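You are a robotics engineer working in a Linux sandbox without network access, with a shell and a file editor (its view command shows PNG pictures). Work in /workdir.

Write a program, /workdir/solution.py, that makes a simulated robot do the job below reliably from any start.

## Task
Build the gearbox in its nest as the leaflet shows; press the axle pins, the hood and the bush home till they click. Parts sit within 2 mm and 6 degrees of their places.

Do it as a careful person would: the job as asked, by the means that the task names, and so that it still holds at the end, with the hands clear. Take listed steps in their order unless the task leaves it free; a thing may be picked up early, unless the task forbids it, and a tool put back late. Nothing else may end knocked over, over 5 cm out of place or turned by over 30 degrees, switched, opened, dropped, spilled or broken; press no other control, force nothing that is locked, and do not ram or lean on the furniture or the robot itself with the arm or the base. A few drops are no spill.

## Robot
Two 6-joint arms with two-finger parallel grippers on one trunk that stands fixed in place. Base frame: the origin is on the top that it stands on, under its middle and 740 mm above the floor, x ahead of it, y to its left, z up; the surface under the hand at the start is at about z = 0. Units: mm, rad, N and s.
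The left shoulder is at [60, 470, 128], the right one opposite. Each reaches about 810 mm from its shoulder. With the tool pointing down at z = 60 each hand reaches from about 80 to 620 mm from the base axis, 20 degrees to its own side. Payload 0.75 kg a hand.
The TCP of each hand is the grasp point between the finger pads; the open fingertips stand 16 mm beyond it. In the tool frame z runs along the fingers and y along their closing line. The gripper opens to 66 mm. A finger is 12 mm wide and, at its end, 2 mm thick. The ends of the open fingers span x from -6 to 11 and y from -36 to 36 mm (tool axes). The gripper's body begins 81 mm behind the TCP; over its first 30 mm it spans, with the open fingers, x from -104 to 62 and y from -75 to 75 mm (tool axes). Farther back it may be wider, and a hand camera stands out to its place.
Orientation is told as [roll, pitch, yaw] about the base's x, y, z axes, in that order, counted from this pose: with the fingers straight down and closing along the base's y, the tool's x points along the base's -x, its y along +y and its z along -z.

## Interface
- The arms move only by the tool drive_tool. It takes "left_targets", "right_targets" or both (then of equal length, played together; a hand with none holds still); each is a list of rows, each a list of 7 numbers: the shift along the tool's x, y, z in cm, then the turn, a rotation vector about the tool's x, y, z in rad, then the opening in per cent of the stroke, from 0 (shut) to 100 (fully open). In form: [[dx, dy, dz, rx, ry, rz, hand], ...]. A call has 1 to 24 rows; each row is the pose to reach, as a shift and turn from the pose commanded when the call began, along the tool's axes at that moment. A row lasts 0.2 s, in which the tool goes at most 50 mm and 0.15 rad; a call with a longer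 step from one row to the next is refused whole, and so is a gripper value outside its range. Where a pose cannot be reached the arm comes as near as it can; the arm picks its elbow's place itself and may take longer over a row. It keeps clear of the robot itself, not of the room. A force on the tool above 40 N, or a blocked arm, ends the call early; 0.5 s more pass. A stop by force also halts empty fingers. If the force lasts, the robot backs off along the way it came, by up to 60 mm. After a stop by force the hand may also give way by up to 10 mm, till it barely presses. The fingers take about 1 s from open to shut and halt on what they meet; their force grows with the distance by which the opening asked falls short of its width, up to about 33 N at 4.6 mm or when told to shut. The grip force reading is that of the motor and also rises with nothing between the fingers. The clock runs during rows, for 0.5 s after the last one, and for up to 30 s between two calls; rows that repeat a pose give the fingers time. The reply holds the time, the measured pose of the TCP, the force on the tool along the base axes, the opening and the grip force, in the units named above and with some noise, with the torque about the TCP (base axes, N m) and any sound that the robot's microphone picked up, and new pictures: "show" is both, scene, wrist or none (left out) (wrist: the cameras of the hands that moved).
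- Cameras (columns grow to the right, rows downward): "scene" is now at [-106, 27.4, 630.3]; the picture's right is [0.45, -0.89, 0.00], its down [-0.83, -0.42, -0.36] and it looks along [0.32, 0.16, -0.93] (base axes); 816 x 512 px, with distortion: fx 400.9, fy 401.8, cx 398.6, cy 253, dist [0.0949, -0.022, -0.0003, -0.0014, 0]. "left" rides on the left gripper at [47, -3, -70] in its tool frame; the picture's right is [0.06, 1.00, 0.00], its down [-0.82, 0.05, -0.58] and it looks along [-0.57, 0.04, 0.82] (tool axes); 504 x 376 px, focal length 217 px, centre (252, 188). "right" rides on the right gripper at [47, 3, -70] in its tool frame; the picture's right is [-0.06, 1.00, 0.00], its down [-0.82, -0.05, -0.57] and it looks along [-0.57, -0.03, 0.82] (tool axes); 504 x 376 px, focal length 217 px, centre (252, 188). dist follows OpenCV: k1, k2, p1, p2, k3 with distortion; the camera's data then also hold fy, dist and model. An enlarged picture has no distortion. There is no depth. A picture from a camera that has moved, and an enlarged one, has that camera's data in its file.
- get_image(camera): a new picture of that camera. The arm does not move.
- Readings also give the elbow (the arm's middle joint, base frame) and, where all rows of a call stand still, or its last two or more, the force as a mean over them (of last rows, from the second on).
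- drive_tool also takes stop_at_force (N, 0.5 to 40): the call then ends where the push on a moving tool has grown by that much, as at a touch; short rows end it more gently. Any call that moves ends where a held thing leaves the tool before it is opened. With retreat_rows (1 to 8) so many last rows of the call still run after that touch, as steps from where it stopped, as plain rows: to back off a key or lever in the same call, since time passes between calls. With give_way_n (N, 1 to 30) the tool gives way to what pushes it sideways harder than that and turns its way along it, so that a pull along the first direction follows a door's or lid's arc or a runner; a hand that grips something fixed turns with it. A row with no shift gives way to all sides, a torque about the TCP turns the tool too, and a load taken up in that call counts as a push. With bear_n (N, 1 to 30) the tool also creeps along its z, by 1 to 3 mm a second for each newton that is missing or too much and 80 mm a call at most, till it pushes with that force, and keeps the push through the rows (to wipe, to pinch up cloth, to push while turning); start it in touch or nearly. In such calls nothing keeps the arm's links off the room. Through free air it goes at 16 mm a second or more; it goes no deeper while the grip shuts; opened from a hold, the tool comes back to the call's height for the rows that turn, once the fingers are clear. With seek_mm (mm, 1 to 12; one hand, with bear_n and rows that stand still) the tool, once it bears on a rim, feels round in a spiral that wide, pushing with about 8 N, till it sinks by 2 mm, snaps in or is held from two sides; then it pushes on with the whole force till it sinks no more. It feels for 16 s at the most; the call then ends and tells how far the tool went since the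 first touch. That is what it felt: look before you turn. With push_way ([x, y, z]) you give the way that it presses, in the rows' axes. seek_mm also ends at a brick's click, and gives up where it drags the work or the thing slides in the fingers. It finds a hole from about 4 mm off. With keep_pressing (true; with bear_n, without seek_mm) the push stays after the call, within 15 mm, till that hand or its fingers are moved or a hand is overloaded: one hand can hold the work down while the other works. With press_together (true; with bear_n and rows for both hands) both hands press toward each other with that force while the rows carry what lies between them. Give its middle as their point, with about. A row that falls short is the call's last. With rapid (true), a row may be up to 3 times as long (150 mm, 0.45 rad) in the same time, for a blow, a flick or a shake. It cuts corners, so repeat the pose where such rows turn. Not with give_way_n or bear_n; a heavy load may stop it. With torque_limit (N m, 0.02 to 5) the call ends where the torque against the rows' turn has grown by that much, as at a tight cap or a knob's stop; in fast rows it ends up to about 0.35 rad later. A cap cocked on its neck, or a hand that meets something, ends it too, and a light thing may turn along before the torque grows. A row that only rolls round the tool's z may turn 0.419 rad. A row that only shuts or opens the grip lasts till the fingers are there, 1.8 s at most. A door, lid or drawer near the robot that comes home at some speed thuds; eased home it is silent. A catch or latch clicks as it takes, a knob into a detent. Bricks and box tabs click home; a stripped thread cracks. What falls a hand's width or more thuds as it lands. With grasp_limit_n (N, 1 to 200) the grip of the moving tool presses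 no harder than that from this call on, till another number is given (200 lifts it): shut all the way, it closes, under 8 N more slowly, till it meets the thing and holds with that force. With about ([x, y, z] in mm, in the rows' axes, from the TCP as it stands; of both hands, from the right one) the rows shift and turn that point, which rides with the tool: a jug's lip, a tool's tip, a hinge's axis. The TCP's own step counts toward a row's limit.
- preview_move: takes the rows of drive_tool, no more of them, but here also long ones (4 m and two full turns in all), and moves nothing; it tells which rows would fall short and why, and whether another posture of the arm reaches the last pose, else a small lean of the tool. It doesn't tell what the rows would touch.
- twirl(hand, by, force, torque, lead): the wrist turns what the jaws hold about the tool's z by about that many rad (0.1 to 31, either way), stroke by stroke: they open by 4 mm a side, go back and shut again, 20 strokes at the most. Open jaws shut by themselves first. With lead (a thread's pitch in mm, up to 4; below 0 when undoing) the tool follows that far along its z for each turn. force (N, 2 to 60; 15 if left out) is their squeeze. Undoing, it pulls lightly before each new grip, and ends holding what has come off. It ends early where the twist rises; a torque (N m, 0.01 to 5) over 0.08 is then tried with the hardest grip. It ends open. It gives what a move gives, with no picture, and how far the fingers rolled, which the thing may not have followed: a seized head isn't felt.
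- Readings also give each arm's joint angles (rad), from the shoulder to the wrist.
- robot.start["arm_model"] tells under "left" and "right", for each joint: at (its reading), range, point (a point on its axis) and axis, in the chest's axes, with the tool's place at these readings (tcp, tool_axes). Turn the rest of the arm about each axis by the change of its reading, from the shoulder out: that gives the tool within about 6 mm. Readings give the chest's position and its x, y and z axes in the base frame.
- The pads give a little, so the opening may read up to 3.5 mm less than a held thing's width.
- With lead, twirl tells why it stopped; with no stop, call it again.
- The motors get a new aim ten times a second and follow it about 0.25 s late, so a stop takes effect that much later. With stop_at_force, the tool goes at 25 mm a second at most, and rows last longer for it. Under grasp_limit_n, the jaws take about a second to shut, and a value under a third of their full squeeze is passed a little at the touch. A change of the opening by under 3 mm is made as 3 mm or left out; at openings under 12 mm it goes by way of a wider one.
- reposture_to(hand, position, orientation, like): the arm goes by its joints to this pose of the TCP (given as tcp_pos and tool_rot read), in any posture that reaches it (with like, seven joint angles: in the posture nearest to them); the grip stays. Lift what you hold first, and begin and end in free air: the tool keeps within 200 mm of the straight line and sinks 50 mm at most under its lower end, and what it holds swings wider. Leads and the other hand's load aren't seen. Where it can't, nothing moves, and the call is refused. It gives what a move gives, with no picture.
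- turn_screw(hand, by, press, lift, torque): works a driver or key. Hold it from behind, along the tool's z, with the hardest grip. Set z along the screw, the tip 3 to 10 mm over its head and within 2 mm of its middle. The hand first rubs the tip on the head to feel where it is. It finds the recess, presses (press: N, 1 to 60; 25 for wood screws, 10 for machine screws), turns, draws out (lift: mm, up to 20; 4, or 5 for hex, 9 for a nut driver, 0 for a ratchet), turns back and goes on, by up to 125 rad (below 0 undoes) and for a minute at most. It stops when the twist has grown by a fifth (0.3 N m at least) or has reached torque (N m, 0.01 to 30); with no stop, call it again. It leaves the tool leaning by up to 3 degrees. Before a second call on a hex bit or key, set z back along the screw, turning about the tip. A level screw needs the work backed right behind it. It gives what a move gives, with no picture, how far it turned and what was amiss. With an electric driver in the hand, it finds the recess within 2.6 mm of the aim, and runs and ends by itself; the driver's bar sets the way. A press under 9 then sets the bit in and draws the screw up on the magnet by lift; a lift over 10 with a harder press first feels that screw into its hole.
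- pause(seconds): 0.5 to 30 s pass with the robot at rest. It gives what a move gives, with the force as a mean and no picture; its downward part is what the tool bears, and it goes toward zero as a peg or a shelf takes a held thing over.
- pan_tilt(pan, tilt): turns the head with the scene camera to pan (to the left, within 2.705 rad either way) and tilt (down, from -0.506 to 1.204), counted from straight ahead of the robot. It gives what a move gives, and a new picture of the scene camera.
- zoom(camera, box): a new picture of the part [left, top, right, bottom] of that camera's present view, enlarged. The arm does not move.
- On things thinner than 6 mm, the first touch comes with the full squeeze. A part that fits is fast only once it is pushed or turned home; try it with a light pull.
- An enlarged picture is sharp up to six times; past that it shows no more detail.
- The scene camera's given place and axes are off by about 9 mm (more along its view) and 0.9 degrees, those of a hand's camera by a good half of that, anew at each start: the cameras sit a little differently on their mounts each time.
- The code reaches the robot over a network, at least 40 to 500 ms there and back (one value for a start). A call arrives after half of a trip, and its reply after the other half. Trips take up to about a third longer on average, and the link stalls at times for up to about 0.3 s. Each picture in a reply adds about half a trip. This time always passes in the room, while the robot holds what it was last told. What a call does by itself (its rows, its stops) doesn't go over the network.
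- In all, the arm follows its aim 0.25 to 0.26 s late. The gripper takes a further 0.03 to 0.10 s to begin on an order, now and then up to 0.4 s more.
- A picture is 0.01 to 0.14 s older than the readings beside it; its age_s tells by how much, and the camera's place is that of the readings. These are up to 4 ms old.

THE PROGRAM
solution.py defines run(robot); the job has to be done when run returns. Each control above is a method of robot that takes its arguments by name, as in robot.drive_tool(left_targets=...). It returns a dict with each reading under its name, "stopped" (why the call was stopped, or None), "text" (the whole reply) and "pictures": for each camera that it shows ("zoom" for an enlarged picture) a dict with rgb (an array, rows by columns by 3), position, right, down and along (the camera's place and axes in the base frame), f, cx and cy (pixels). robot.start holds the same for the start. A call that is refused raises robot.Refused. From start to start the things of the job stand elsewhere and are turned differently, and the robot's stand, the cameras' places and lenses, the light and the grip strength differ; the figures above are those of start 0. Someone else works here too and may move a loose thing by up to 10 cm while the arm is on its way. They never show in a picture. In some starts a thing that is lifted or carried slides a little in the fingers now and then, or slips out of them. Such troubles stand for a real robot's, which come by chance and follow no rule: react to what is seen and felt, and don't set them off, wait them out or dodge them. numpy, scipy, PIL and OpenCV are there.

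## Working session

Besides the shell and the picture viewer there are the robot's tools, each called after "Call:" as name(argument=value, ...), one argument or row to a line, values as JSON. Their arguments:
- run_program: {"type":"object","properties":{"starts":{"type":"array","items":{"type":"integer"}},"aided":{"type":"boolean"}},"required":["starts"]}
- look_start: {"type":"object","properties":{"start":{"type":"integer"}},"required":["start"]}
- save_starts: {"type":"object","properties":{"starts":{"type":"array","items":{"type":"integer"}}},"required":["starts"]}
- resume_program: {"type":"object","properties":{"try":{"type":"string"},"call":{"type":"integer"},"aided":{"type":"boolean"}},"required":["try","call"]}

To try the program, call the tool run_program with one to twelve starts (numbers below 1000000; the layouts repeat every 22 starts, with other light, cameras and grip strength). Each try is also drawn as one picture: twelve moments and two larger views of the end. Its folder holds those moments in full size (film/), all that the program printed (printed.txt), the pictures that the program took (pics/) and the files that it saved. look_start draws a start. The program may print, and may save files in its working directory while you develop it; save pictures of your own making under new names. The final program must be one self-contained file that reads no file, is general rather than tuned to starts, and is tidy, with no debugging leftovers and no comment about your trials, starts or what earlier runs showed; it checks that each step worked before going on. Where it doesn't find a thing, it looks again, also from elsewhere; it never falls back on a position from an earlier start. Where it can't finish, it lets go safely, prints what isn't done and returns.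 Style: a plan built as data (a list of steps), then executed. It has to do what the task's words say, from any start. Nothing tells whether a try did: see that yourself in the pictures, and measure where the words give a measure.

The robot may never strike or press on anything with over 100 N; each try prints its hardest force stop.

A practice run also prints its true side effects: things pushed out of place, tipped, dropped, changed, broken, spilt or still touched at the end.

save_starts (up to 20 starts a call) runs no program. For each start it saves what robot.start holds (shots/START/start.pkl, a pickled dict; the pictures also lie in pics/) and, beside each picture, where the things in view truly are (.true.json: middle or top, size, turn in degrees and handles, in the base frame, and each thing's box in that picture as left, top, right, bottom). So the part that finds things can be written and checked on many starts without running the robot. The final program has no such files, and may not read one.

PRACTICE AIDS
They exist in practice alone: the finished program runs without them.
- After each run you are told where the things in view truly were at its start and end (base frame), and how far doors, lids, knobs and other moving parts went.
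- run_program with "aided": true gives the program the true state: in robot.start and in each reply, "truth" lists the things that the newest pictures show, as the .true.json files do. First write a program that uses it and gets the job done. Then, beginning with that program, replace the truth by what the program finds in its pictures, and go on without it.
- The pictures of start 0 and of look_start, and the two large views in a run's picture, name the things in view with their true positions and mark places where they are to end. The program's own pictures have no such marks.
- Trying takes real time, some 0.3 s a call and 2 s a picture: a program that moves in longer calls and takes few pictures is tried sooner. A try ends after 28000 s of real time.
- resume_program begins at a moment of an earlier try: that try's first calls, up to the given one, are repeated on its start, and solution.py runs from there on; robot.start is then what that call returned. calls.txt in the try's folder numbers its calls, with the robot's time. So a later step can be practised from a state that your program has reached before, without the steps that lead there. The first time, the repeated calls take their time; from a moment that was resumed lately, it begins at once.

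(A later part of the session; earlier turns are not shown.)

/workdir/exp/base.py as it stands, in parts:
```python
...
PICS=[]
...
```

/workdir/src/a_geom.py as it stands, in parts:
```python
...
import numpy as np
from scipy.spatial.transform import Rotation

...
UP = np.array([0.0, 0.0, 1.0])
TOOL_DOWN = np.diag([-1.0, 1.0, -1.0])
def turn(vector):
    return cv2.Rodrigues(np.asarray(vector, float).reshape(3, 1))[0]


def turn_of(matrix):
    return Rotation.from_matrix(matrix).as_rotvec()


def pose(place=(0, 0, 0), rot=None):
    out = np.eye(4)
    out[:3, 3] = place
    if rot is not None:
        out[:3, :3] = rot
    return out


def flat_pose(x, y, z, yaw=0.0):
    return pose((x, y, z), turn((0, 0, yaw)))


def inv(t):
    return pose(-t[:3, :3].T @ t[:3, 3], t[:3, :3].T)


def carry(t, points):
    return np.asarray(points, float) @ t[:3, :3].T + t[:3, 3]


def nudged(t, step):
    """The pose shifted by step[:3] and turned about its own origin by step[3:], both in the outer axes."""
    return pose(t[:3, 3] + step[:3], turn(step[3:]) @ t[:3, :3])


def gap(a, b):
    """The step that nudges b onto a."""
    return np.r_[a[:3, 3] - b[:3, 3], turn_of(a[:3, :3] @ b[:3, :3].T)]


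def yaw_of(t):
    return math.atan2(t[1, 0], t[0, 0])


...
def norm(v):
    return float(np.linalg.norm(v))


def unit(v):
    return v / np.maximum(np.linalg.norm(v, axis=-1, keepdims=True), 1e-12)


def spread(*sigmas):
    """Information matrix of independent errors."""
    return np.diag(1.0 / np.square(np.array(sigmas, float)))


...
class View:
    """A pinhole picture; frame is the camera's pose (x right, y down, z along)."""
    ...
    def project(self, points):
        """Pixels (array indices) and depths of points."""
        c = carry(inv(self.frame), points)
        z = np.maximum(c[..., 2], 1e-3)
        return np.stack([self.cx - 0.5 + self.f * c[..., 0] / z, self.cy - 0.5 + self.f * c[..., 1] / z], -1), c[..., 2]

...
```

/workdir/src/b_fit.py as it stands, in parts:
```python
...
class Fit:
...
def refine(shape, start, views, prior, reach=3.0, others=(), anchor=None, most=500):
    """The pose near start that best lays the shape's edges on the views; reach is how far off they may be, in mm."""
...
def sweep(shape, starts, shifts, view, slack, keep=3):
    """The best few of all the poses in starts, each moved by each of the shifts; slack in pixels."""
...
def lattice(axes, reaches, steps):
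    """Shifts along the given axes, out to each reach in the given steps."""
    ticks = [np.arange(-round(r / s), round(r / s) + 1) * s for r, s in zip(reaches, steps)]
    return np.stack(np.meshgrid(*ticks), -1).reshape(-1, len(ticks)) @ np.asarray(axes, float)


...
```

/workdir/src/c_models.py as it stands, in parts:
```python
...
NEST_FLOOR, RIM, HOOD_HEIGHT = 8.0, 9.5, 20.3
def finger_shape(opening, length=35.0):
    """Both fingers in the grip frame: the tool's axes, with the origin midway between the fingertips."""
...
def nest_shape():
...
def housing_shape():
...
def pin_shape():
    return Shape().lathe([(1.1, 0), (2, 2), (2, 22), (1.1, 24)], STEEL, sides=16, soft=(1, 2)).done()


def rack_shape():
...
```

```bash
cd /workdir && cat > src/d_arm.py <<'E'


# ---------------------------------------------------------------- the arms

STROKE = 66.0
TCP_TO_TIP = pose((2.5, 0, 16))
JOINTS = [0, 1, 3, 4, 5, 6]
JOINT_SETS = [np.flatnonzero([(n >> j) & 1 for j in range(6)]) for n in range(1, 64)]
PLAY = np.array([3.4, 22.0, 9.0, 2.4, 4.2, 2.2]) * 1e-3
SAG = np.array([0.0, -7.0, 0.0, 8.0, 0.0, -4.0]) * 1e-3
JITTER = np.array([1.0, 1.5, 1.8, 2.2, 3.0, 3.0]) * 1e-3
STIFFNESS = np.array([55.0, 90.0, 120.0, 78.0, 37.0, 10.0]) * 1e3


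class Setback(Exception):
    """A step did not work out; it may be tried again."""


class Chain:
    """Kinematics of one arm, from the joint angles to the grip frame."""

    def __init__(self, model, chest):
        self.rest = np.array(model["at"])[JOINTS]
        self.range = np.array(model["range"])[JOINTS]
        self.points = np.array(model["point"])[JOINTS] + chest
        self.axes = unit(np.array(model["axis"])[JOINTS])
        tool = Rotation.from_matrix(np.array(model["tool_axes"]).T).as_matrix()
        self.end = pose(np.array(model["tcp"]) + chest, tool) @ TCP_TO_TIP

    def forward(self, q):
        rot, shift = np.eye(3), np.zeros(3)
        axes, points = np.zeros((6, 3)), np.zeros((6, 3))
        for j in range(6):
            axes[j], points[j] = rot @ self.axes[j], rot @ self.points[j] + shift
            rot = rot @ turn(self.axes[j] * (q[j] - self.rest[j]))
            shift = points[j] - rot @ self.points[j]
        end = pose(shift, rot) @ self.end
        return end, np.vstack([np.cross(axes, end[:3, 3] - points).T, axes.T])

    def solve(self, target, q):
        """Joint angles near q for a pose, or None."""
        scale = np.array([1, 1, 1, 200, 200, 200.0])
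        for _ in range(25):
            end, jac = self.forward(q)
            miss = gap(target, end) * scale
            if np.abs(miss).max() < 0.005:
                return q
            jac = jac * scale[:, None]
            step = np.linalg.solve(jac.T @ jac + np.eye(6) * 4, jac.T @ miss)
            q = q + step * min(1.0, 0.4 / np.abs(step).max())
        return None


class Arm:
    """One arm, steered in joint space against the play that friction gives each joint."""

    def __init__(self, robot, side):
        self.robot, self.side = robot, side
        self.chain = Chain(robot.start["arm_model"][side], np.array(robot.start["chest position"]))
        self.offsets = np.zeros(6)
        self.jaws = 100.0
        self.take(robot.start)
        self.aim = self.q.copy()
        self.play = PLAY.copy()
        self.doubt = np.tile(np.diag([0.01 ** 2, 0.002 ** 2]), (6, 1, 1))

    def take(self, reply):
        self.reply = reply
        tool = Rotation.from_euler("xyz", reply[self.side + "_tool_rot"]).as_matrix() @ TOOL_DOWN
        self.q = np.array(reply[self.side + "_joint angles"])[JOINTS]
        self.sense(pose(reply[self.side + "_tcp_pos"], tool) @ TCP_TO_TIP)
        self.opening = float(reply[self.side + "_opening"])
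        self.force = np.array(reply[self.side + "_wrist_force"], float)

    def sense(self, read):
        self.read = read
        solved = self.chain.solve(read, self.q)
        self.q = self.q if solved is None else solved

    @property
    def grip(self):
        """Where the grip frame truly is, as far as the calibration tells."""
        return self.chain.forward(self.q + self.offsets)[0]

    def angles_along(self, poses, q=None):
        """Readings that put the grip at each pose in turn."""
        q, out = (self.q if q is None else q) + self.offsets, []
        for target in poses:
            q = self.chain.solve(target, q)
            if q is None or np.any(q - self.offsets < self.chain.range[:, 0]) or np.any(q - self.offsets > self.chain.range[:, 1]):
                raise Setback("the %s hand cannot reach there" % self.side)
            out.append(q - self.offsets)
        return out

    def rows_for(self, aims):
        back = inv(self.chain.forward(self.aim)[0] @ inv(TCP_TO_TIP))
        tools = [back @ self.chain.forward(q)[0] @ inv(TCP_TO_TIP) for q in aims]
        return {self.side + "_targets": [[float(v) for v in np.r_[t[:3, 3] / 10, turn_of(t[:3, :3]), self.jaws]] for t in tools]}

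    def send(self, aims, **options):
        """Plays joint aims as rows; returns whether all of them ran."""
        fine, last = [], self.aim
        for aim in aims:
            step = gap(self.chain.forward(aim)[0], self.chain.forward(last)[0])
            parts = int(max(norm(step[:3]) / 44, norm(step[3:]) / 0.14)) + 1
            fine += [last + (aim - last) * k / parts for k in range(1, parts + 1)]
            last = aim
        for first in range(0, len(fine), 24):
            batch = fine[first:first + 24]
            reply = self.robot.drive_tool(**self.rows_for(batch), **options)
            self.take(reply)
            self.doubt[:, 0, 0] += np.square(0.01 * np.abs(batch[-1] - self.aim).max() + 0.0004)
            self.aim = batch[-1]
            if reply["stopped"] or "out of reach" in reply["text"]:
                self.aim = self.q + SAG
                self.doubt[:] = np.diag([0.012 ** 2, 0.002 ** 2])
                return False
        return True

    def leading(self, path):
        """Aims that lead the joints along a path of readings, each ahead of it by the joint's play."""
        aims, side, mark = [], np.zeros(6), self.q.copy()
        for q in path:
            moved = np.abs(q - mark) > 0.0003
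            side = np.where(moved, np.sign(q - mark), side)
            mark = np.where(moved, q, mark)
            aims.append(q + SAG + self.play * side)
        return aims, side

    def follow(self, path, free=True, **options):
        """Runs along a path and comes to rest; a move through free air also teaches the joints' sag and play."""
        aims, side = self.leading(path)
        before = self.q
        if not self.send(aims + aims[-1:] + [path[-1] + SAG], **options):
            return False
        for j in range(6 if free else 0):
            way = side[j] or np.sign(self.q[j] - before[j]) * (abs(self.q[j] - before[j]) > 0.005)
            if way:
                seen = np.array([1.0, way])
                gain = self.doubt[j] @ seen / (seen @ self.doubt[j] @ seen + JITTER[j] ** 2)
                surprise = np.clip(path[-1][j] - self.q[j] + self.play[j] * (side[j] - way), -0.03, 0.03)
                self.aim[j] -= gain[0] * surprise
                self.play[j] = np.clip(self.play[j] + gain[1] * surprise, 0.4 * PLAY[j], 2.0 * PLAY[j])
                self.doubt[j] -= np.outer(gain, seen @ self.doubt[j])
                self.doubt[j] += np.diag([0.0003 ** 2, 0.0001 ** 2])
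        return True

    def path_to(self, target, pace=30.0):
        start = self.grip
        step = gap(target, start)
        parts = int(max(norm(step[:3]) / pace, norm(step[3:]) / 0.12)) + 1
        return self.angles_along([nudged(start, step * k / parts) for k in range(1, parts + 1)])

    def line(self, target, pace=30.0, **options):
        """A straight move of the grip; pace in mm a row."""
        return self.follow(self.path_to(target, pace), **options)

    def trim(self, target, within, point):
        """One correction toward a pose by as few joints as will do."""
        end, jac = self.chain.forward(self.q + self.offsets)
        jac[:3] += np.cross(jac[3:].T, end[:3, :3] @ point).T
        scale = 1 / np.array(within)[[0, 0, 1, 2, 2, 3]]
        miss, jac = gap(target @ pose(point), end @ pose(point)) * scale, jac * scale[:, None]
        jolt = np.square(jac * JITTER).sum(0)
        best, least = None, np.inf
        for joints in JOINT_SETS:
            step = np.linalg.lstsq(jac[:, joints], miss, rcond=None)[0]
            cost = np.square(miss - jac[:, joints] @ step).sum() + 0.5 * jolt[joints].sum()
            if cost < least:
                best, least = (joints, step), cost
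        q = self.q.copy()
        q[best[0]] += 0.85 * best[1]
        return self.follow([q])

    def near(self, target, within, point):
        miss = gap(target @ pose(point), self.grip @ pose(point))
        return all(np.array([norm(miss[:2]), abs(miss[2]), norm(miss[3:5]), abs(miss[5])]) < within)

    def settle(self, target, within=(0.6, 1.2, 0.02, 0.02), point=np.zeros(3), tries=8):
        """Trims till a point that rides with the grip is within (across, upward, tilt, yaw) of its place."""
        for _ in range(tries):
            if self.near(target, within, point) or not self.trim(target, within, point):
                break
        return self.near(target, within, point)

    def press(self, target, force, rows=4, hold=2, pace=2.0, **options):
        """Goes to a pose and adds the joint deflections that push along the tool with a force; leaves the push on."""
        path = self.path_to(target, pace)
        end, jac = self.chain.forward(path[-1] + self.offsets)
        bend = jac[:3].T @ (force * end[:3, 2]) / STIFFNESS
        aims, side = self.leading(path)
        side = np.where(np.abs(bend) > self.play / 2, np.sign(bend), side)
        last = path[-1] + SAG + self.play * side + bend
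        aims += [aims[-1] + (last - aims[-1]) * k / rows for k in range(1, rows + 1)]
        return self.send(aims + aims[-1:] * hold, **options)

    def relax(self):
        return self.send([self.q + SAG])

    def set_jaws(self, opening, **options):
        self.jaws = float(np.clip(100 * opening / STROKE, 0, 100))
        self.send([self.aim], **options)
E
cat > src/e_hand.py <<'E'


# ---------------------------------------------------------------- hands with their cameras

OFFSET_SPREAD = np.array([0.03, 0.02, 0.02, 0.06, 0.04, 0.04])


def downward(place, yaw):
    """The grip's pose with the fingers straight down and its camera looking along yaw."""
    return pose(place, turn((0, 0, yaw)) @ TOOL_DOWN)


def raised(t, height):
    return pose(t[:3, 3] + height * UP, t[:3, :3])


def in_axes(t, *sigmas):
    """Information of errors that are independent along and about the axes of a pose."""
    rot = np.kron(np.eye(2), t[:3, :3])
    return rot @ spread(*sigmas) @ rot.T


def best_of(fits):
    return max(fits, key=lambda fit: fit.score, default=Fit(np.eye(4)))


class Hand(Arm):
    def __init__(self, robot, side):
        super().__init__(robot, side)
        self.load = None
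        self.sightings = []
        view = View(robot.start["pictures"][side])
        self.nominal = self.mount = inv(self.read) @ view.read
        view.frame = self.mount
        fingers, home = finger_shape(self.opening), np.eye(4)
        guesses = sweep(fingers, [home], lattice(np.eye(3), (19.5, 19.5, 19.5), (1.5, 1.5, 1.5)), view, 3)
        fit = best_of(refine(fingers, g, [view], spread(9, 9, 9, 0.01, 0.01, 0.01), anchor=home) for g in guesses)
        self.mount = inv(fit.pose) @ self.mount
        self.whole = view

    def look(self, point=None, span=None):
        """A picture from the hand: all of it, or enlarged to show span mm round a point."""
        if point is None:
            view = View(self.robot.get_image(camera=self.side)["pictures"][self.side])
        else:
            whole = self.whole
            whole.frame = self.grip @ self.mount
            pixel, depth = whole.project(point)
            size = np.array([whole.width, whole.height])
            box = np.round(size * np.clip(span * whole.f / depth / whole.height, 1 / 6, 1))
            corner = np.round(np.clip(pixel - box / 2, 0, size - box))
            view = View(self.robot.zoom(camera=self.side, box=[int(v) for v in np.r_[corner, corner + box]])["pictures"]["zoom"])
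        self.sense(view.read @ inv(self.nominal))
        view.grip, view.q = self.grip, self.q
        view.frame = view.grip @ self.mount
        view.covers = [(finger_shape(self.opening + 0.6, 70), view.grip)]
        return view


def calibrate(hands, nest):
    """Fits each arm's joint offsets, and the nest's pose, to all sightings of the nest."""

    def misses(x):
        where = flat_pose(*x[12:])
        out = [x[:12] / np.tile(OFFSET_SPREAD, 2), gap(where, nest)[[0, 1, 2, 5]] / [12, 12, 1.5, 0.05]]
        for hand, offsets in zip(hands, (x[:6], x[6:12])):
            for q, seen in hand.sightings:
                out.append(gap(hand.chain.forward(q + offsets)[0] @ seen, where) / [0.5, 0.5, 0.5, 0.008, 0.008, 0.004])
        return np.concatenate(out)

    start = np.r_[hands[0].offsets, hands[1].offsets, nest[:3, 3], yaw_of(nest)]
    x = least_squares(misses, start, loss="soft_l1", f_scale=2.0, x_scale="jac").x
    hands[0].offsets, hands[1].offsets = x[:6], x[6:12]
    return flat_pose(*x[12:])
E
sed -i 's/^from scipy.spatial.transform import Rotation/from scipy.optimize import least_squares\nfrom scipy.spatial.transform import Rotation/' src/a_geom.py
cat > exp/devlog.py <<'E'


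import pickle, time
LOG=[];PICS=[];FITS=[]
def strip(r):
    return {k:v for k,v in r.items() if k not in('pictures','truth','arm_model')}
_out=open('out.txt','w')
def say(*a):
    print(*[np.round(x,2) if isinstance(x,(np.ndarray,float)) else x for x in a],file=_out,flush=True)
np.set_printoptions(suppress=True,linewidth=200)
DEG=np.array([1,1,1,57.3,57.3,57.3])
_view_init=View.__init__
def _vi(s,picture):
    _view_init(s,picture); s.n=len(PICS); cv2.imwrite(f'p{s.n:03d}.png',picture['rgb'][:,:,::-1])
    PICS.append(dict(file=f'p{s.n:03d}.png',meta={a:b for a,b in picture.items() if a!='rgb'},v=s,log=len(LOG)))
View.__init__=_vi
class Spy:
    def __init__(s,robot): s.robot=robot; s.start=robot.start; s.Refused=robot.Refused; s.n=0
    def __getattr__(s,name):
        f=getattr(s.robot,name)
        def call(**k):
            r=f(**k); s.n+=1; LOG.append(dict(call=name,args=k,r=strip(r)))
            if r.get('stopped') or r.get('sound') or 'out of reach' in r['text'] or 'click' in r['text']: say('   !',s.n,name,r.get('stopped'),[l for l in r['text'].split('\n') if not any(l.startswith(p) for p in('left_','right_','chest','head','clock'))])
            return r
        return call
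def mark(tag,views,items):
    FITS.append(dict(tag=tag,views=[(v.n,v.frame.copy()) for v in views],items=[(n,T.copy()) for n,T in items]))
def save():
    for p in PICS:
        v=p.pop('v',None)
        if v is not None: p.update(frame=v.frame,grip=getattr(v,'grip',None),q=getattr(v,'q',None))
    pickle.dump(LOG,open('log.pkl','wb')); pickle.dump(PICS,open('pics.pkl','wb')); pickle.dump(FITS,open('fits.pkl','wb'))
E
cat > exp/e6.py <<'E'
SH=dict(nest=nest_shape(),housing=housing_shape(),pin=pin_shape(),rack=rack_shape())
def spot(hand,name,guess,reach,span,tilt=0.02,yaws=(0,),dz=(0,),zoom=True):
    shape=SH[name]; view=hand.look(); views=[view]
    scale=view.f/norm(guess[:3,3]-view.frame[:3,3])
    prior=spread(20,20,8,tilt,tilt,0.1)
    if reach>3:
        slack=max(2,min(5,reach*scale/8)); st=slack/scale*0.6
        c=sweep(shape,[nudged(guess,np.r_[0,0,z,0,0,a]) for a in yaws for z in dz],lattice(np.eye(3)[:2],(reach,reach),(st,st)),view,slack,4)
        fit=best_of(refine(shape,T,views,prior,max(2,2*slack/scale)) for T in c)
    else: fit=refine(shape,guess,views,prior,reach)
    if zoom:
        views.append(hand.look(carry(fit.pose,shape.middle),span))
        fit=refine(shape,fit.pose,views,prior,1.5)
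    say('spot',name,fit.score,fit.count,gap(fit.pose,guess)*DEG); mark('spot',views,[(name,fit.pose)])
    return fit,views
def survey(hands,nest):
    guess=nest
    for hand in hands:
        s=1 if hand.side=='right' else -1
        for k,(x,y,z,a) in enumerate([(0,0,95,0),(10,-30,60,0),(40,-20,65,0.9),(-20,0,75,-0.5),(0,40,50,0.2)]):
            hand.line(downward(nest[:3,3]+[x,s*y,z],s*(np.pi/2+a)))
            fit,views=spot(hand,'nest',nest,35 if k==0 else 10,110,0.08 if k==0 else 0.03,np.arange(-2,3)*0.04 if k==0 else (0,),(-12,0,12) if k==0 else (0,))
            hand.sightings.append((views[-1].q,inv(views[-1].grip)@fit.pose))
            nest=calibrate(hands,guess); say(hand.side,hand.offsets*1e3,nest[:3,3],np.degrees(yaw_of(nest)))
        hand.line(downward((300,-s*300,200),s*0.6))
    for hand in hands:
        for q,seen in hand.sightings: say('res',gap(hand.chain.forward(q+hand.offsets)[0]@seen,nest)*DEG)
    return nest
def run(robot):
  robot=Spy(robot)
  try:
    R,L=Hand(robot,'right'),Hand(robot,'left')
    L.line(downward((300,300,200),-0.6))
    nest=survey([R,L],flat_pose(128,15,0,np.pi/2))
    pickle.dump(dict(nest=nest,R=(R.offsets,R.mount,R.nominal,R.play),L=(L.offsets,L.mount,L.nominal,L.play)),open('cal.pkl','wb'))
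    truth={t['name']:t for t in robot.start['truth']}
    t=truth['gear housing']; H=flat_pose(*t['centre'][:2],t['foot_top_z'][0],np.radians(t['yaw']))
    G=downward((0,0,2.5),0)
    R.line(raised(H@G,90)); R.line(raised(H@G,55))
    H=spot(R,'housing',H,15,90)[0].pose
    R.line(raised(H@G,20)); H=spot(R,'housing',H,3,80)[0].pose
    say(R.settle(raised(H@G,18),(1,2,.02,.02)),gap(raised(H@G,18),R.grip)*DEG)
    R.line(H@G,pace=8); say(gap(H@G,R.grip)*DEG); say(R.settle(H@G,(1.2,1,.02,.02)),gap(H@G,R.grip)*DEG)
    H=spot(R,'housing',H,2,80)[0].pose
    R.set_jaws(0); say('shut',R.opening,R.reply['right_finger_force'],gap(H@G,R.grip)*DEG)
    held=inv(R.grip)@H
    R.line(raised(R.grip,60),pace=15); say('up',R.opening)
    held2=inv(R.grip)@spot(R,'housing',R.grip@held,3,80,0.06)[0].pose; say('held',gap(held2,held)*DEG)
    held=held2
    seat=raised(nest,NEST_FLOOR)
    R.line(raised(seat@inv(held),55)); R.line(raised(seat@inv(held),12),pace=15)
    for k in range(2):
        say(R.settle(raised(seat@inv(held),9),(0.6,1.5,.02,.01)),gap(raised(seat@inv(held),9),R.grip)*DEG)
        fit,views=spot(R,'housing',R.grip@held,3,80,0.06); held=inv(views[-1].grip)@fit.pose
        nf=refine(SH['nest'],nest,views,spread(2,2,1,.005,.005,.01),2,others=[(SH['housing'],fit.pose)]); mark('nest',views,[('nest',nf.pose),('housing',fit.pose)])
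        say('nest',nf.score,gap(nf.pose,nest)*DEG); seat=raised(nf.pose,NEST_FLOOR)
    say(R.settle(raised(seat@inv(held),8),(0.6,1.5,.02,.01)))
    R.press(seat@inv(held),3); say('pressed',gap(R.grip@held,seat)*DEG,R.force)
    R.relax(); say('relaxed',gap(R.grip@held,seat)*DEG,R.force)
    R.set_jaws(66); R.line(raised(R.grip,45))
    H=spot(R,'housing',seat,3,80)[0].pose
    R.line(downward((300,-300,200),0.6))
  finally: save()
E
./build exp/devlog.py exp/e6.py
```

```text
(no output)
```

Call:
run_program(
  starts=[3],
  aided=true,
)

```text
start 3: the program ran to its end; ended at 95 s after 70 calls; force stops 0; side effects: none; picture: runs/014_start3/film.png
truly, at the start (base frame, mm): gear housing middle [64.0, -153.0, 20.0], turned -16.0 degrees; white gear middle [179.0, 237.0, 18.0], turned 89.0 degrees; yellow gear middle [180.0, 297.0, 18.0], turned 89.0 degrees; red gear middle [179.0, 177.0, 18.0], turned 89.0 degrees; output gear middle [235.0, 41.0, 10.0], turned -130.0 degrees; worm motor middle [265.0, -186.0, 8.0], turned -15.0 degrees; motor driver board middle [179.0, -360.0, 7.0], turned 15.0 degrees; gearbox hood middle [-48.0, 186.0, 10.0], turned 37.0 degrees; output bush middle [306.0, -284.0, 6.0], turned -47.0 degrees; gear parts board middle [134.0, 237.0, 9.0], turned 89.0 degrees; housing parts board middle [100.0, -220.0, 6.0], turned 85.0 degrees
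truly, at the end (base frame, mm): gear housing middle [130.0, 20.0, 23.0], turned 90.0 degrees; white gear middle [179.0, 237.0, 18.0], turned 89.0 degrees; yellow gear middle [180.0, 297.0, 18.0], turned 89.0 degrees; red gear middle [179.0, 177.0, 18.0], turned 89.0 degrees; output gear middle [235.0, 41.0, 10.0], turned -130.0 degrees; worm motor middle [265.0, -186.0, 8.0], turned -15.0 degrees; motor driver board middle [179.0, -360.0, 7.0], turned 15.0 degrees; gearbox hood middle [-48.0, 186.0, 10.0], turned 37.0 degrees; output bush middle [306.0, -284.0, 6.0], turned -47.0 degrees; gear parts board middle [134.0, 237.0, 9.0], turned 89.0 degrees; housing parts board middle [100.0, -220.0, 6.0], turned 85.0 degrees
```

```bash
cd /workdir && cat runs/014_start3/out.txt
```

```text
spot nest 0.63 1000 [ 8.12  2.62  1.73 -0.95 -1.22  1.34]
right [ -0.87   1.53   2.53  23.54 -15.91   7.05] [130.01  22.19   0.1 ] 90.64
spot nest 0.65 1000 [-0.66  0.   -0.28 -0.16 -0.36  0.1 ]
right [ -1.42   1.52   2.46  27.92 -17.27  14.6 ] [128.92  22.78   0.04] 90.17
spot nest 0.64 1000 [-0.74 -0.5  -0.24 -0.38 -0.02  0.02]
right [ -0.71   2.25   1.18  29.07 -19.18  23.15] [128.32  23.74   0.02] 89.71
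spot nest 0.71 1000 [ 0.39 -0.11  0.29  0.12  0.14 -0.02]
right [ -0.43   4.25  -1.57  28.8  -18.54  23.62] [128.45  24.27  -0.08] 89.7
spot nest 0.7 1000 [-1.06  0.31 -0.9   0.64  0.06  0.07]
right [ -1.95   3.81  -2.77  29.05 -13.63  14.44] [128.77  23.3    0.32] 90.15
spot nest 0.64 1000 [-18.71  -9.81   3.81  -2.8    6.66   2.7 ]
left [  27.02    9.79   -2.66 -123.15   21.78    6.39] [132.09  23.27   0.24] 89.79
spot nest 0.65 1000 [-0.33  0.16  0.15 -0.28 -0.01 -0.05]
left [  29.54   10.91   -4.25 -122.48   24.89   12.1 ] [130.69  23.46   0.25] 89.97
spot nest 0.71 1000 [-0.5   0.18 -0.13  0.07 -0.1  -0.03]
left [  28.92   11.17   -4.73 -121.14   24.69   11.7 ] [130.49  23.3    0.25] 90.0
spot nest 0.73 1000 [ 0.48  0.11  0.13 -0.24 -0.17 -0.01]
left [  29.25   12.3    -6.29 -120.4    25.99   12.22] [130.3   23.18   0.21] 90.02
spot nest 0.67 1000 [ 0.19 -0.14 -0.87 -0.12 -0.21  0.03]
left [  30.57   10.48   -4.63 -120.     27.13   14.98] [129.53  23.71   0.42] 90.12
res [ 0.25 -0.09  0.24  0.01  0.3  -0.04]
res [ 0.1   0.22  0.05 -0.04 -0.08  0.01]
res [-0.47 -0.43 -0.08 -0.38  0.04  0.01]
res [ 0.51  0.02  0.38 -0.04  0.15 -0.03]
res [-0.41  0.22 -0.63  0.47  0.09  0.05]
res [ 0.13  0.    0.05 -0.07  0.3   0.04]
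res [-0.03 -0.04  0.18 -0.09  0.2  -0.01]
res [-0.47 -0.05  0.09  0.12  0.05 -0.03]
res [ 0.3   0.27  0.22 -0.14 -0.1  -0.02]
res [ 0.04 -0.13 -0.61 -0.07 -0.18  0.02]
spot housing 0.49 1000 [ 1.77  2.48  0.46  0.2  -0.39  0.19]
spot housing 0.52 1000 [-0.15 -0.02  0.03  0.19  0.47  0.05]
True [ 0.09  0.32 -0.32 -0.15  0.14  0.13]
[ 0.57  1.07 -0.16 -0.06  0.12  0.1 ]
True [-0.24 -0.04 -0.09 -0.4  -0.02 -0.01]
spot housing 0.54 1000 [-0.36 -0.16  0.06 -0.13 -0.36  0.06]
shut 57.2 33.0 [-0.1  -0.29 -0.23 -0.53 -0.38  0.05]
up 57.2
spot housing 0.55 1000 [-0.34  0.32 -0.11  0.25  0.22 -0.  ]
held [ 0.41  0.21  0.12 -0.18  0.28  0.  ]
True [ 0.19  0.17  0.6   0.22 -0.11  0.09]
spot housing 0.51 1000 [-0.18 -0.18  0.16  0.12  0.04 -0.04]
nest 0.6 [-0.04  0.44  0.02 -0.28  0.38 -0.02]
True [ 0.36  0.03  0.18 -0.37  0.2   0.23]
spot housing 0.5 1000 [-0.37 -0.26  0.31 -0.08 -0.1   0.04]
nest 0.59 [-0.12  0.06 -0.16 -0.31  0.18  0.04]
True
pressed [-0.29  0.12 -0.11  0.17  0.23  0.19] [ 1.1  8.1 16.4]
relaxed [-0.23  0.11  0.2   0.11  0.35  0.07] [-1.3 -7.2 -4. ]
spot housing 0.47 1000 [-0.51 -0.69  0.42  0.39  2.24  0.15]
```

```bash
cd /workdir && ls && wc -l src/* exp/* && cat build r && cat src/a_geom.py
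```

```text
__pycache__
build
dev.py
exp
mont.py
pics
r
runs
shots
solution.py
src
start0
v
   241 src/a_geom.py
   166 src/b_fit.py
   123 src/c_models.py
   202 src/d_arm.py
    74 src/e_hand.py
    35 exp/armerr.py
    48 exp/base.py
     1 exp/cal3.py
    32 exp/devlog.py
    18 exp/e1.py
    28 exp/e2.py
    27 exp/e3.py
    23 exp/e4.py
    12 exp/e5.py
    63 exp/e6.py
    22 exp/fing.py
    30 exp/fing2.py
    22 exp/fing3.py
     5 exp/housing.pkl
    45 exp/housing.py
     0 exp/housing2.pkl
    24 exp/kin.py
    26 exp/look.py
    20 exp/look2.py
  1360 exp/nest.pkl
    40 exp/nest.py
    99 exp/parts.py
    19 exp/plot.py
     9 exp/t.py
  2814 total
#!/bin/bash
cd /workdir; cat src/*.py "$@" > solution.py; python3 -m py_compile solution.py
#!/bin/bash
cd /workdir; PYTHONPATH=/workdir:/workdir/exp:$PYTHONPATH exec python3 "$@"
import math

import cv2
import numpy as np
from scipy.optimize import least_squares
from scipy.spatial.transform import Rotation

# ---------------------------------------------------------------- rigid poses

UP = np.array([0.0, 0.0, 1.0])
TOOL_DOWN = np.diag([-1.0, 1.0, -1.0])


def turn(vector):
    return cv2.Rodrigues(np.asarray(vector, float).reshape(3, 1))[0]


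def turn_of(matrix):
    return Rotation.from_matrix(matrix).as_rotvec()


def pose(place=(0, 0, 0), rot=None):
    out = np.eye(4)
    out[:3, 3] = place
    if rot is not None:
        out[:3, :3] = rot
    return out


def flat_pose(x, y, z, yaw=0.0):
    return pose((x, y, z), turn((0, 0, yaw)))


def inv(t):
    return pose(-t[:3, :3].T @ t[:3, 3], t[:3, :3].T)


def carry(t, points):
    return np.asarray(points, float) @ t[:3, :3].T + t[:3, 3]


def nudged(t, step):
    """The pose shifted by step[:3] and turned about its own origin by step[3:], both in the outer axes."""
    return pose(t[:3, 3] + step[:3], turn(step[3:]) @ t[:3, :3])


def gap(a, b):
    """The step that nudges b onto a."""
    return np.r_[a[:3, 3] - b[:3, 3], turn_of(a[:3, :3] @ b[:3, :3].T)]


def yaw_of(t):
    return math.atan2(t[1, 0], t[0, 0])


def tilt_of(t):
    return math.acos(min(1.0, max(-1.0, t[2, 2])))


def wrap(angle):
    return (angle + math.pi) % (2 * math.pi) - math.pi


def norm(v):
    return float(np.linalg.norm(v))


def unit(v):
    return v / np.maximum(np.linalg.norm(v, axis=-1, keepdims=True), 1e-12)


def spread(*sigmas):
    """Information matrix of independent errors."""
    return np.diag(1.0 / np.square(np.array(sigmas, float)))


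# ---------------------------------------------------------------- shapes


def circle(r, x=0.0, y=0.0, sides=24, phase=0.0):
    a = phase + np.arange(sides) * 2 * math.pi / sides
    return np.c_[x + r * np.cos(a), y + r * np.sin(a)]


def oblong(length, width, r=0.0, x=0.0, y=0.0, steps=4):
    corners = [(1, 1), (-1, 1), (-1, -1), (1, -1)]
    if r == 0:
        return np.array([(x + i * length / 2, y + j * width / 2) for i, j in corners])
    out = []
    for k, (i, j) in enumerate(corners):
        for a in (k + np.linspace(0, 1, steps + 1)) * math.pi / 2:
            out.append((x + i * (length / 2 - r) + r * math.cos(a), y + j * (width / 2 - r) + r * math.sin(a)))
    return np.array(out)


class Shape:
    """Four-sided faces that hide things, and the edges between them that a picture can show."""

    def __init__(self):
        self.quads, self.colours, self.rows = [], [], []

    def loft(self, levels, colour, place=None, ends=(True, True), mute=(), soft=(), edges=True, crease=0.6):
        """A skin over outlines [(outline, z), ...] that run up the outside, over the top and down any inside.

        Levels in mute give no edge, and those in soft only where they form the silhouette.
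        """
        rings = [np.c_[o, np.full(len(o), z)] if z is not None else np.asarray(o, float) for o, z in levels]
        first = int(ends[0])
        if ends[0]:
            rings.insert(0, np.tile(rings[0].mean(0), (len(rings[0]), 1)))
        if ends[1]:
            rings.append(np.tile(rings[-1].mean(0), (len(rings[0]), 1)))
        rings = np.array(rings if place is None else [carry(place, r) for r in rings])
        ahead = np.roll(rings, -1, 1)
        quads = np.stack([rings[:-1], ahead[:-1], ahead[1:], rings[1:]], 2)
        normals = unit(np.cross(quads[:, :, 2] - quads[:, :, 0], quads[:, :, 3] - quads[:, :, 1]))
        self.quads.append(quads.reshape(-1, 4, 3))
        self.colours += [colour] * (quads.shape[0] * quads.shape[1])
        if not edges:
            return self
        for k in range(first, first + len(levels)):
            if k - first not in mute:
                below, above = normals[max(k - 1, 0)], normals[min(k, len(normals) - 1)]
                self._edges(rings[k], ahead[k], below, above, np.full(len(below), k - first not in soft))
        for k in range(first, first + len(levels) - 1):
            before = np.roll(normals[k], 1, 0)
            self._edges(rings[k], rings[k + 1], before, normals[k], (before * normals[k]).sum(1) < crease)
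        return self

    def lathe(self, profile, colour, x=0.0, y=0.0, sides=24, **more):
        return self.loft([(circle(r, x, y, sides), z) for r, z in profile], colour, **more)

    def block(self, xs, ys, zs, colour, **more):
        outline = oblong(xs[1] - xs[0], ys[1] - ys[0], 0, sum(xs) / 2, sum(ys) / 2)
        return self.loft([(outline, zs[0]), (outline, zs[1])], colour, **more)

    def decal(self, outline, z, colour):
        return self.loft([(outline, z + 0.02)], colour, ends=(False, True))

    def _edges(self, a, b, n1, n2, sharp):
        self.rows.append(np.c_[a, b, n1, n2, sharp])

    def done(self):
        self.quads = np.concatenate(self.quads)
        self.colours = np.array(self.colours, float)
        rows = np.concatenate(self.rows) if self.rows else np.zeros((0, 13))
        self.a, self.b, self.n1, self.n2, self.sharp = rows[:, :3], rows[:, 3:6], rows[:, 6:9], rows[:, 9:12], rows[:, 12] > 0
        self.normals = unit(np.cross(self.quads[:, 2] - self.quads[:, 0], self.quads[:, 3] - self.quads[:, 1]))
        corners = self.quads.reshape(-1, 3)
        self.low, self.high = corners.min(0), corners.max(0)
        self.middle = (self.low + self.high) / 2
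        self.radius = float(np.linalg.norm(corners - self.middle, axis=1).max())
        return self

    def hits(self, eye, points):
        """For rays from eye to points: the share of the way at which the first face is met, and that face."""
        height = ((self.quads[:, 0] - eye) * self.normals).sum(1)
        front = np.flatnonzero(height < -1e-6)
        share, face = np.full(len(points), np.inf), np.full(len(points), -1)
        rays = points - eye
        to_middle = self.middle - eye
        along = unit(rays) @ to_middle
        near = np.flatnonzero(to_middle @ to_middle - along ** 2 < self.radius ** 2)
        if len(front) == 0 or len(near) == 0:
            return share, face
        q = self.quads[front] - eye
        walls = np.cross(np.roll(q, -1, 1), q).astype(np.float32)
        rays32 = rays[near].astype(np.float32)
        inside = rays32 @ walls[:, 0].T >= 0
        for k in (1, 2, 3):
            inside &= rays32 @ walls[:, k].T >= 0
        i, j = np.nonzero(inside)
        t = height[front[j]] / np.minimum((rays[near[i]] * self.normals[front[j]]).sum(1), -1e-9)
        order = np.argsort(-t)
        share[near[i[order]]] = t[order]
        face[near[i[order]]] = front[j[order]]
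        return share, face

    def hides(self, eye, points, slack=0.25):
        share = self.hits(eye, points)[0]
        return share < 1 - slack / np.linalg.norm(points - eye, axis=1)


# ---------------------------------------------------------------- pictures


class View:
    """A pinhole picture; frame is the camera's pose (x right, y down, z along)."""

    def __init__(self, picture):
        self.rgb = np.ascontiguousarray(picture["rgb"])
        self.f, self.cx, self.cy = float(picture["f"]), float(picture["cx"]), float(picture["cy"])
        self.height, self.width = self.rgb.shape[:2]
        self.lens = None
        if picture.get("dist") is not None and np.any(picture["dist"]):
            matrix = np.array([[self.f, 0, self.cx - 0.5], [0, picture.get("fy", self.f), self.cy - 0.5], [0, 0, 1]])
            plain = np.array([[self.f, 0, self.cx - 0.5], [0, self.f, self.cy - 0.5], [0, 0, 1]])
            self.lens = (matrix, np.array(picture["dist"], float))
            self.rgb = cv2.undistort(self.rgb, *self.lens, None, plain)
        axes = np.array([picture["right"], picture["down"], picture["along"]], float).T
        self.read = pose(picture["position"], Rotation.from_matrix(axes).as_matrix())
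        self.frame = self.read
        self.covers = []
        self.memo = {}

    def project(self, points):
        """Pixels (array indices) and depths of points."""
        c = carry(inv(self.frame), points)
        z = np.maximum(c[..., 2], 1e-3)
        return np.stack([self.cx - 0.5 + self.f * c[..., 0] / z, self.cy - 0.5 + self.f * c[..., 1] / z], -1), c[..., 2]

    def rays(self, pixels):
        pixels = np.asarray(pixels, float)
        x, y = (pixels[..., 0] + 0.5 - self.cx) / self.f, (pixels[..., 1] + 0.5 - self.cy) / self.f
        return np.stack([x, y, np.ones_like(x)], -1) @ self.frame[:3, :3].T

    def on_level(self, pixels, z):
        rays = self.rays(pixels)
        return self.frame[:3, 3] + rays * ((z - self.frame[2, 3]) / rays[..., 2:])

    def inside(self, pixels, margin=2):
        u, v = pixels[..., 0], pixels[..., 1]
        return (u > margin) & (v > margin) & (u < self.width - 1 - margin) & (v < self.height - 1 - margin)

    def sample(self, pixels, blur=0):
        if blur not in self.memo:
            image = self.rgb.astype(np.float32)
            self.memo[blur] = cv2.GaussianBlur(image, (0, 0), blur) if blur else image
        grid = np.asarray(pixels, np.float32).reshape(len(pixels), -1, 2)
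        out = cv2.remap(self.memo[blur], grid, None, cv2.INTER_LINEAR, borderMode=cv2.BORDER_REPLICATE)
        return out.reshape(pixels.shape[:-1] + (3,))

    def clear(self, points, others=()):
        """Which points lie in the picture with nothing known in front of them."""
        pixels, depth = self.project(points)
        ok = (depth > 5) & self.inside(pixels)
        for shape, where in list(self.covers) + list(others):
            if ok.any():
                back = inv(where)
                ok[ok] = ~shape.hides(carry(back, self.frame[:3, 3]), carry(back, points[ok]))
        return ok
```

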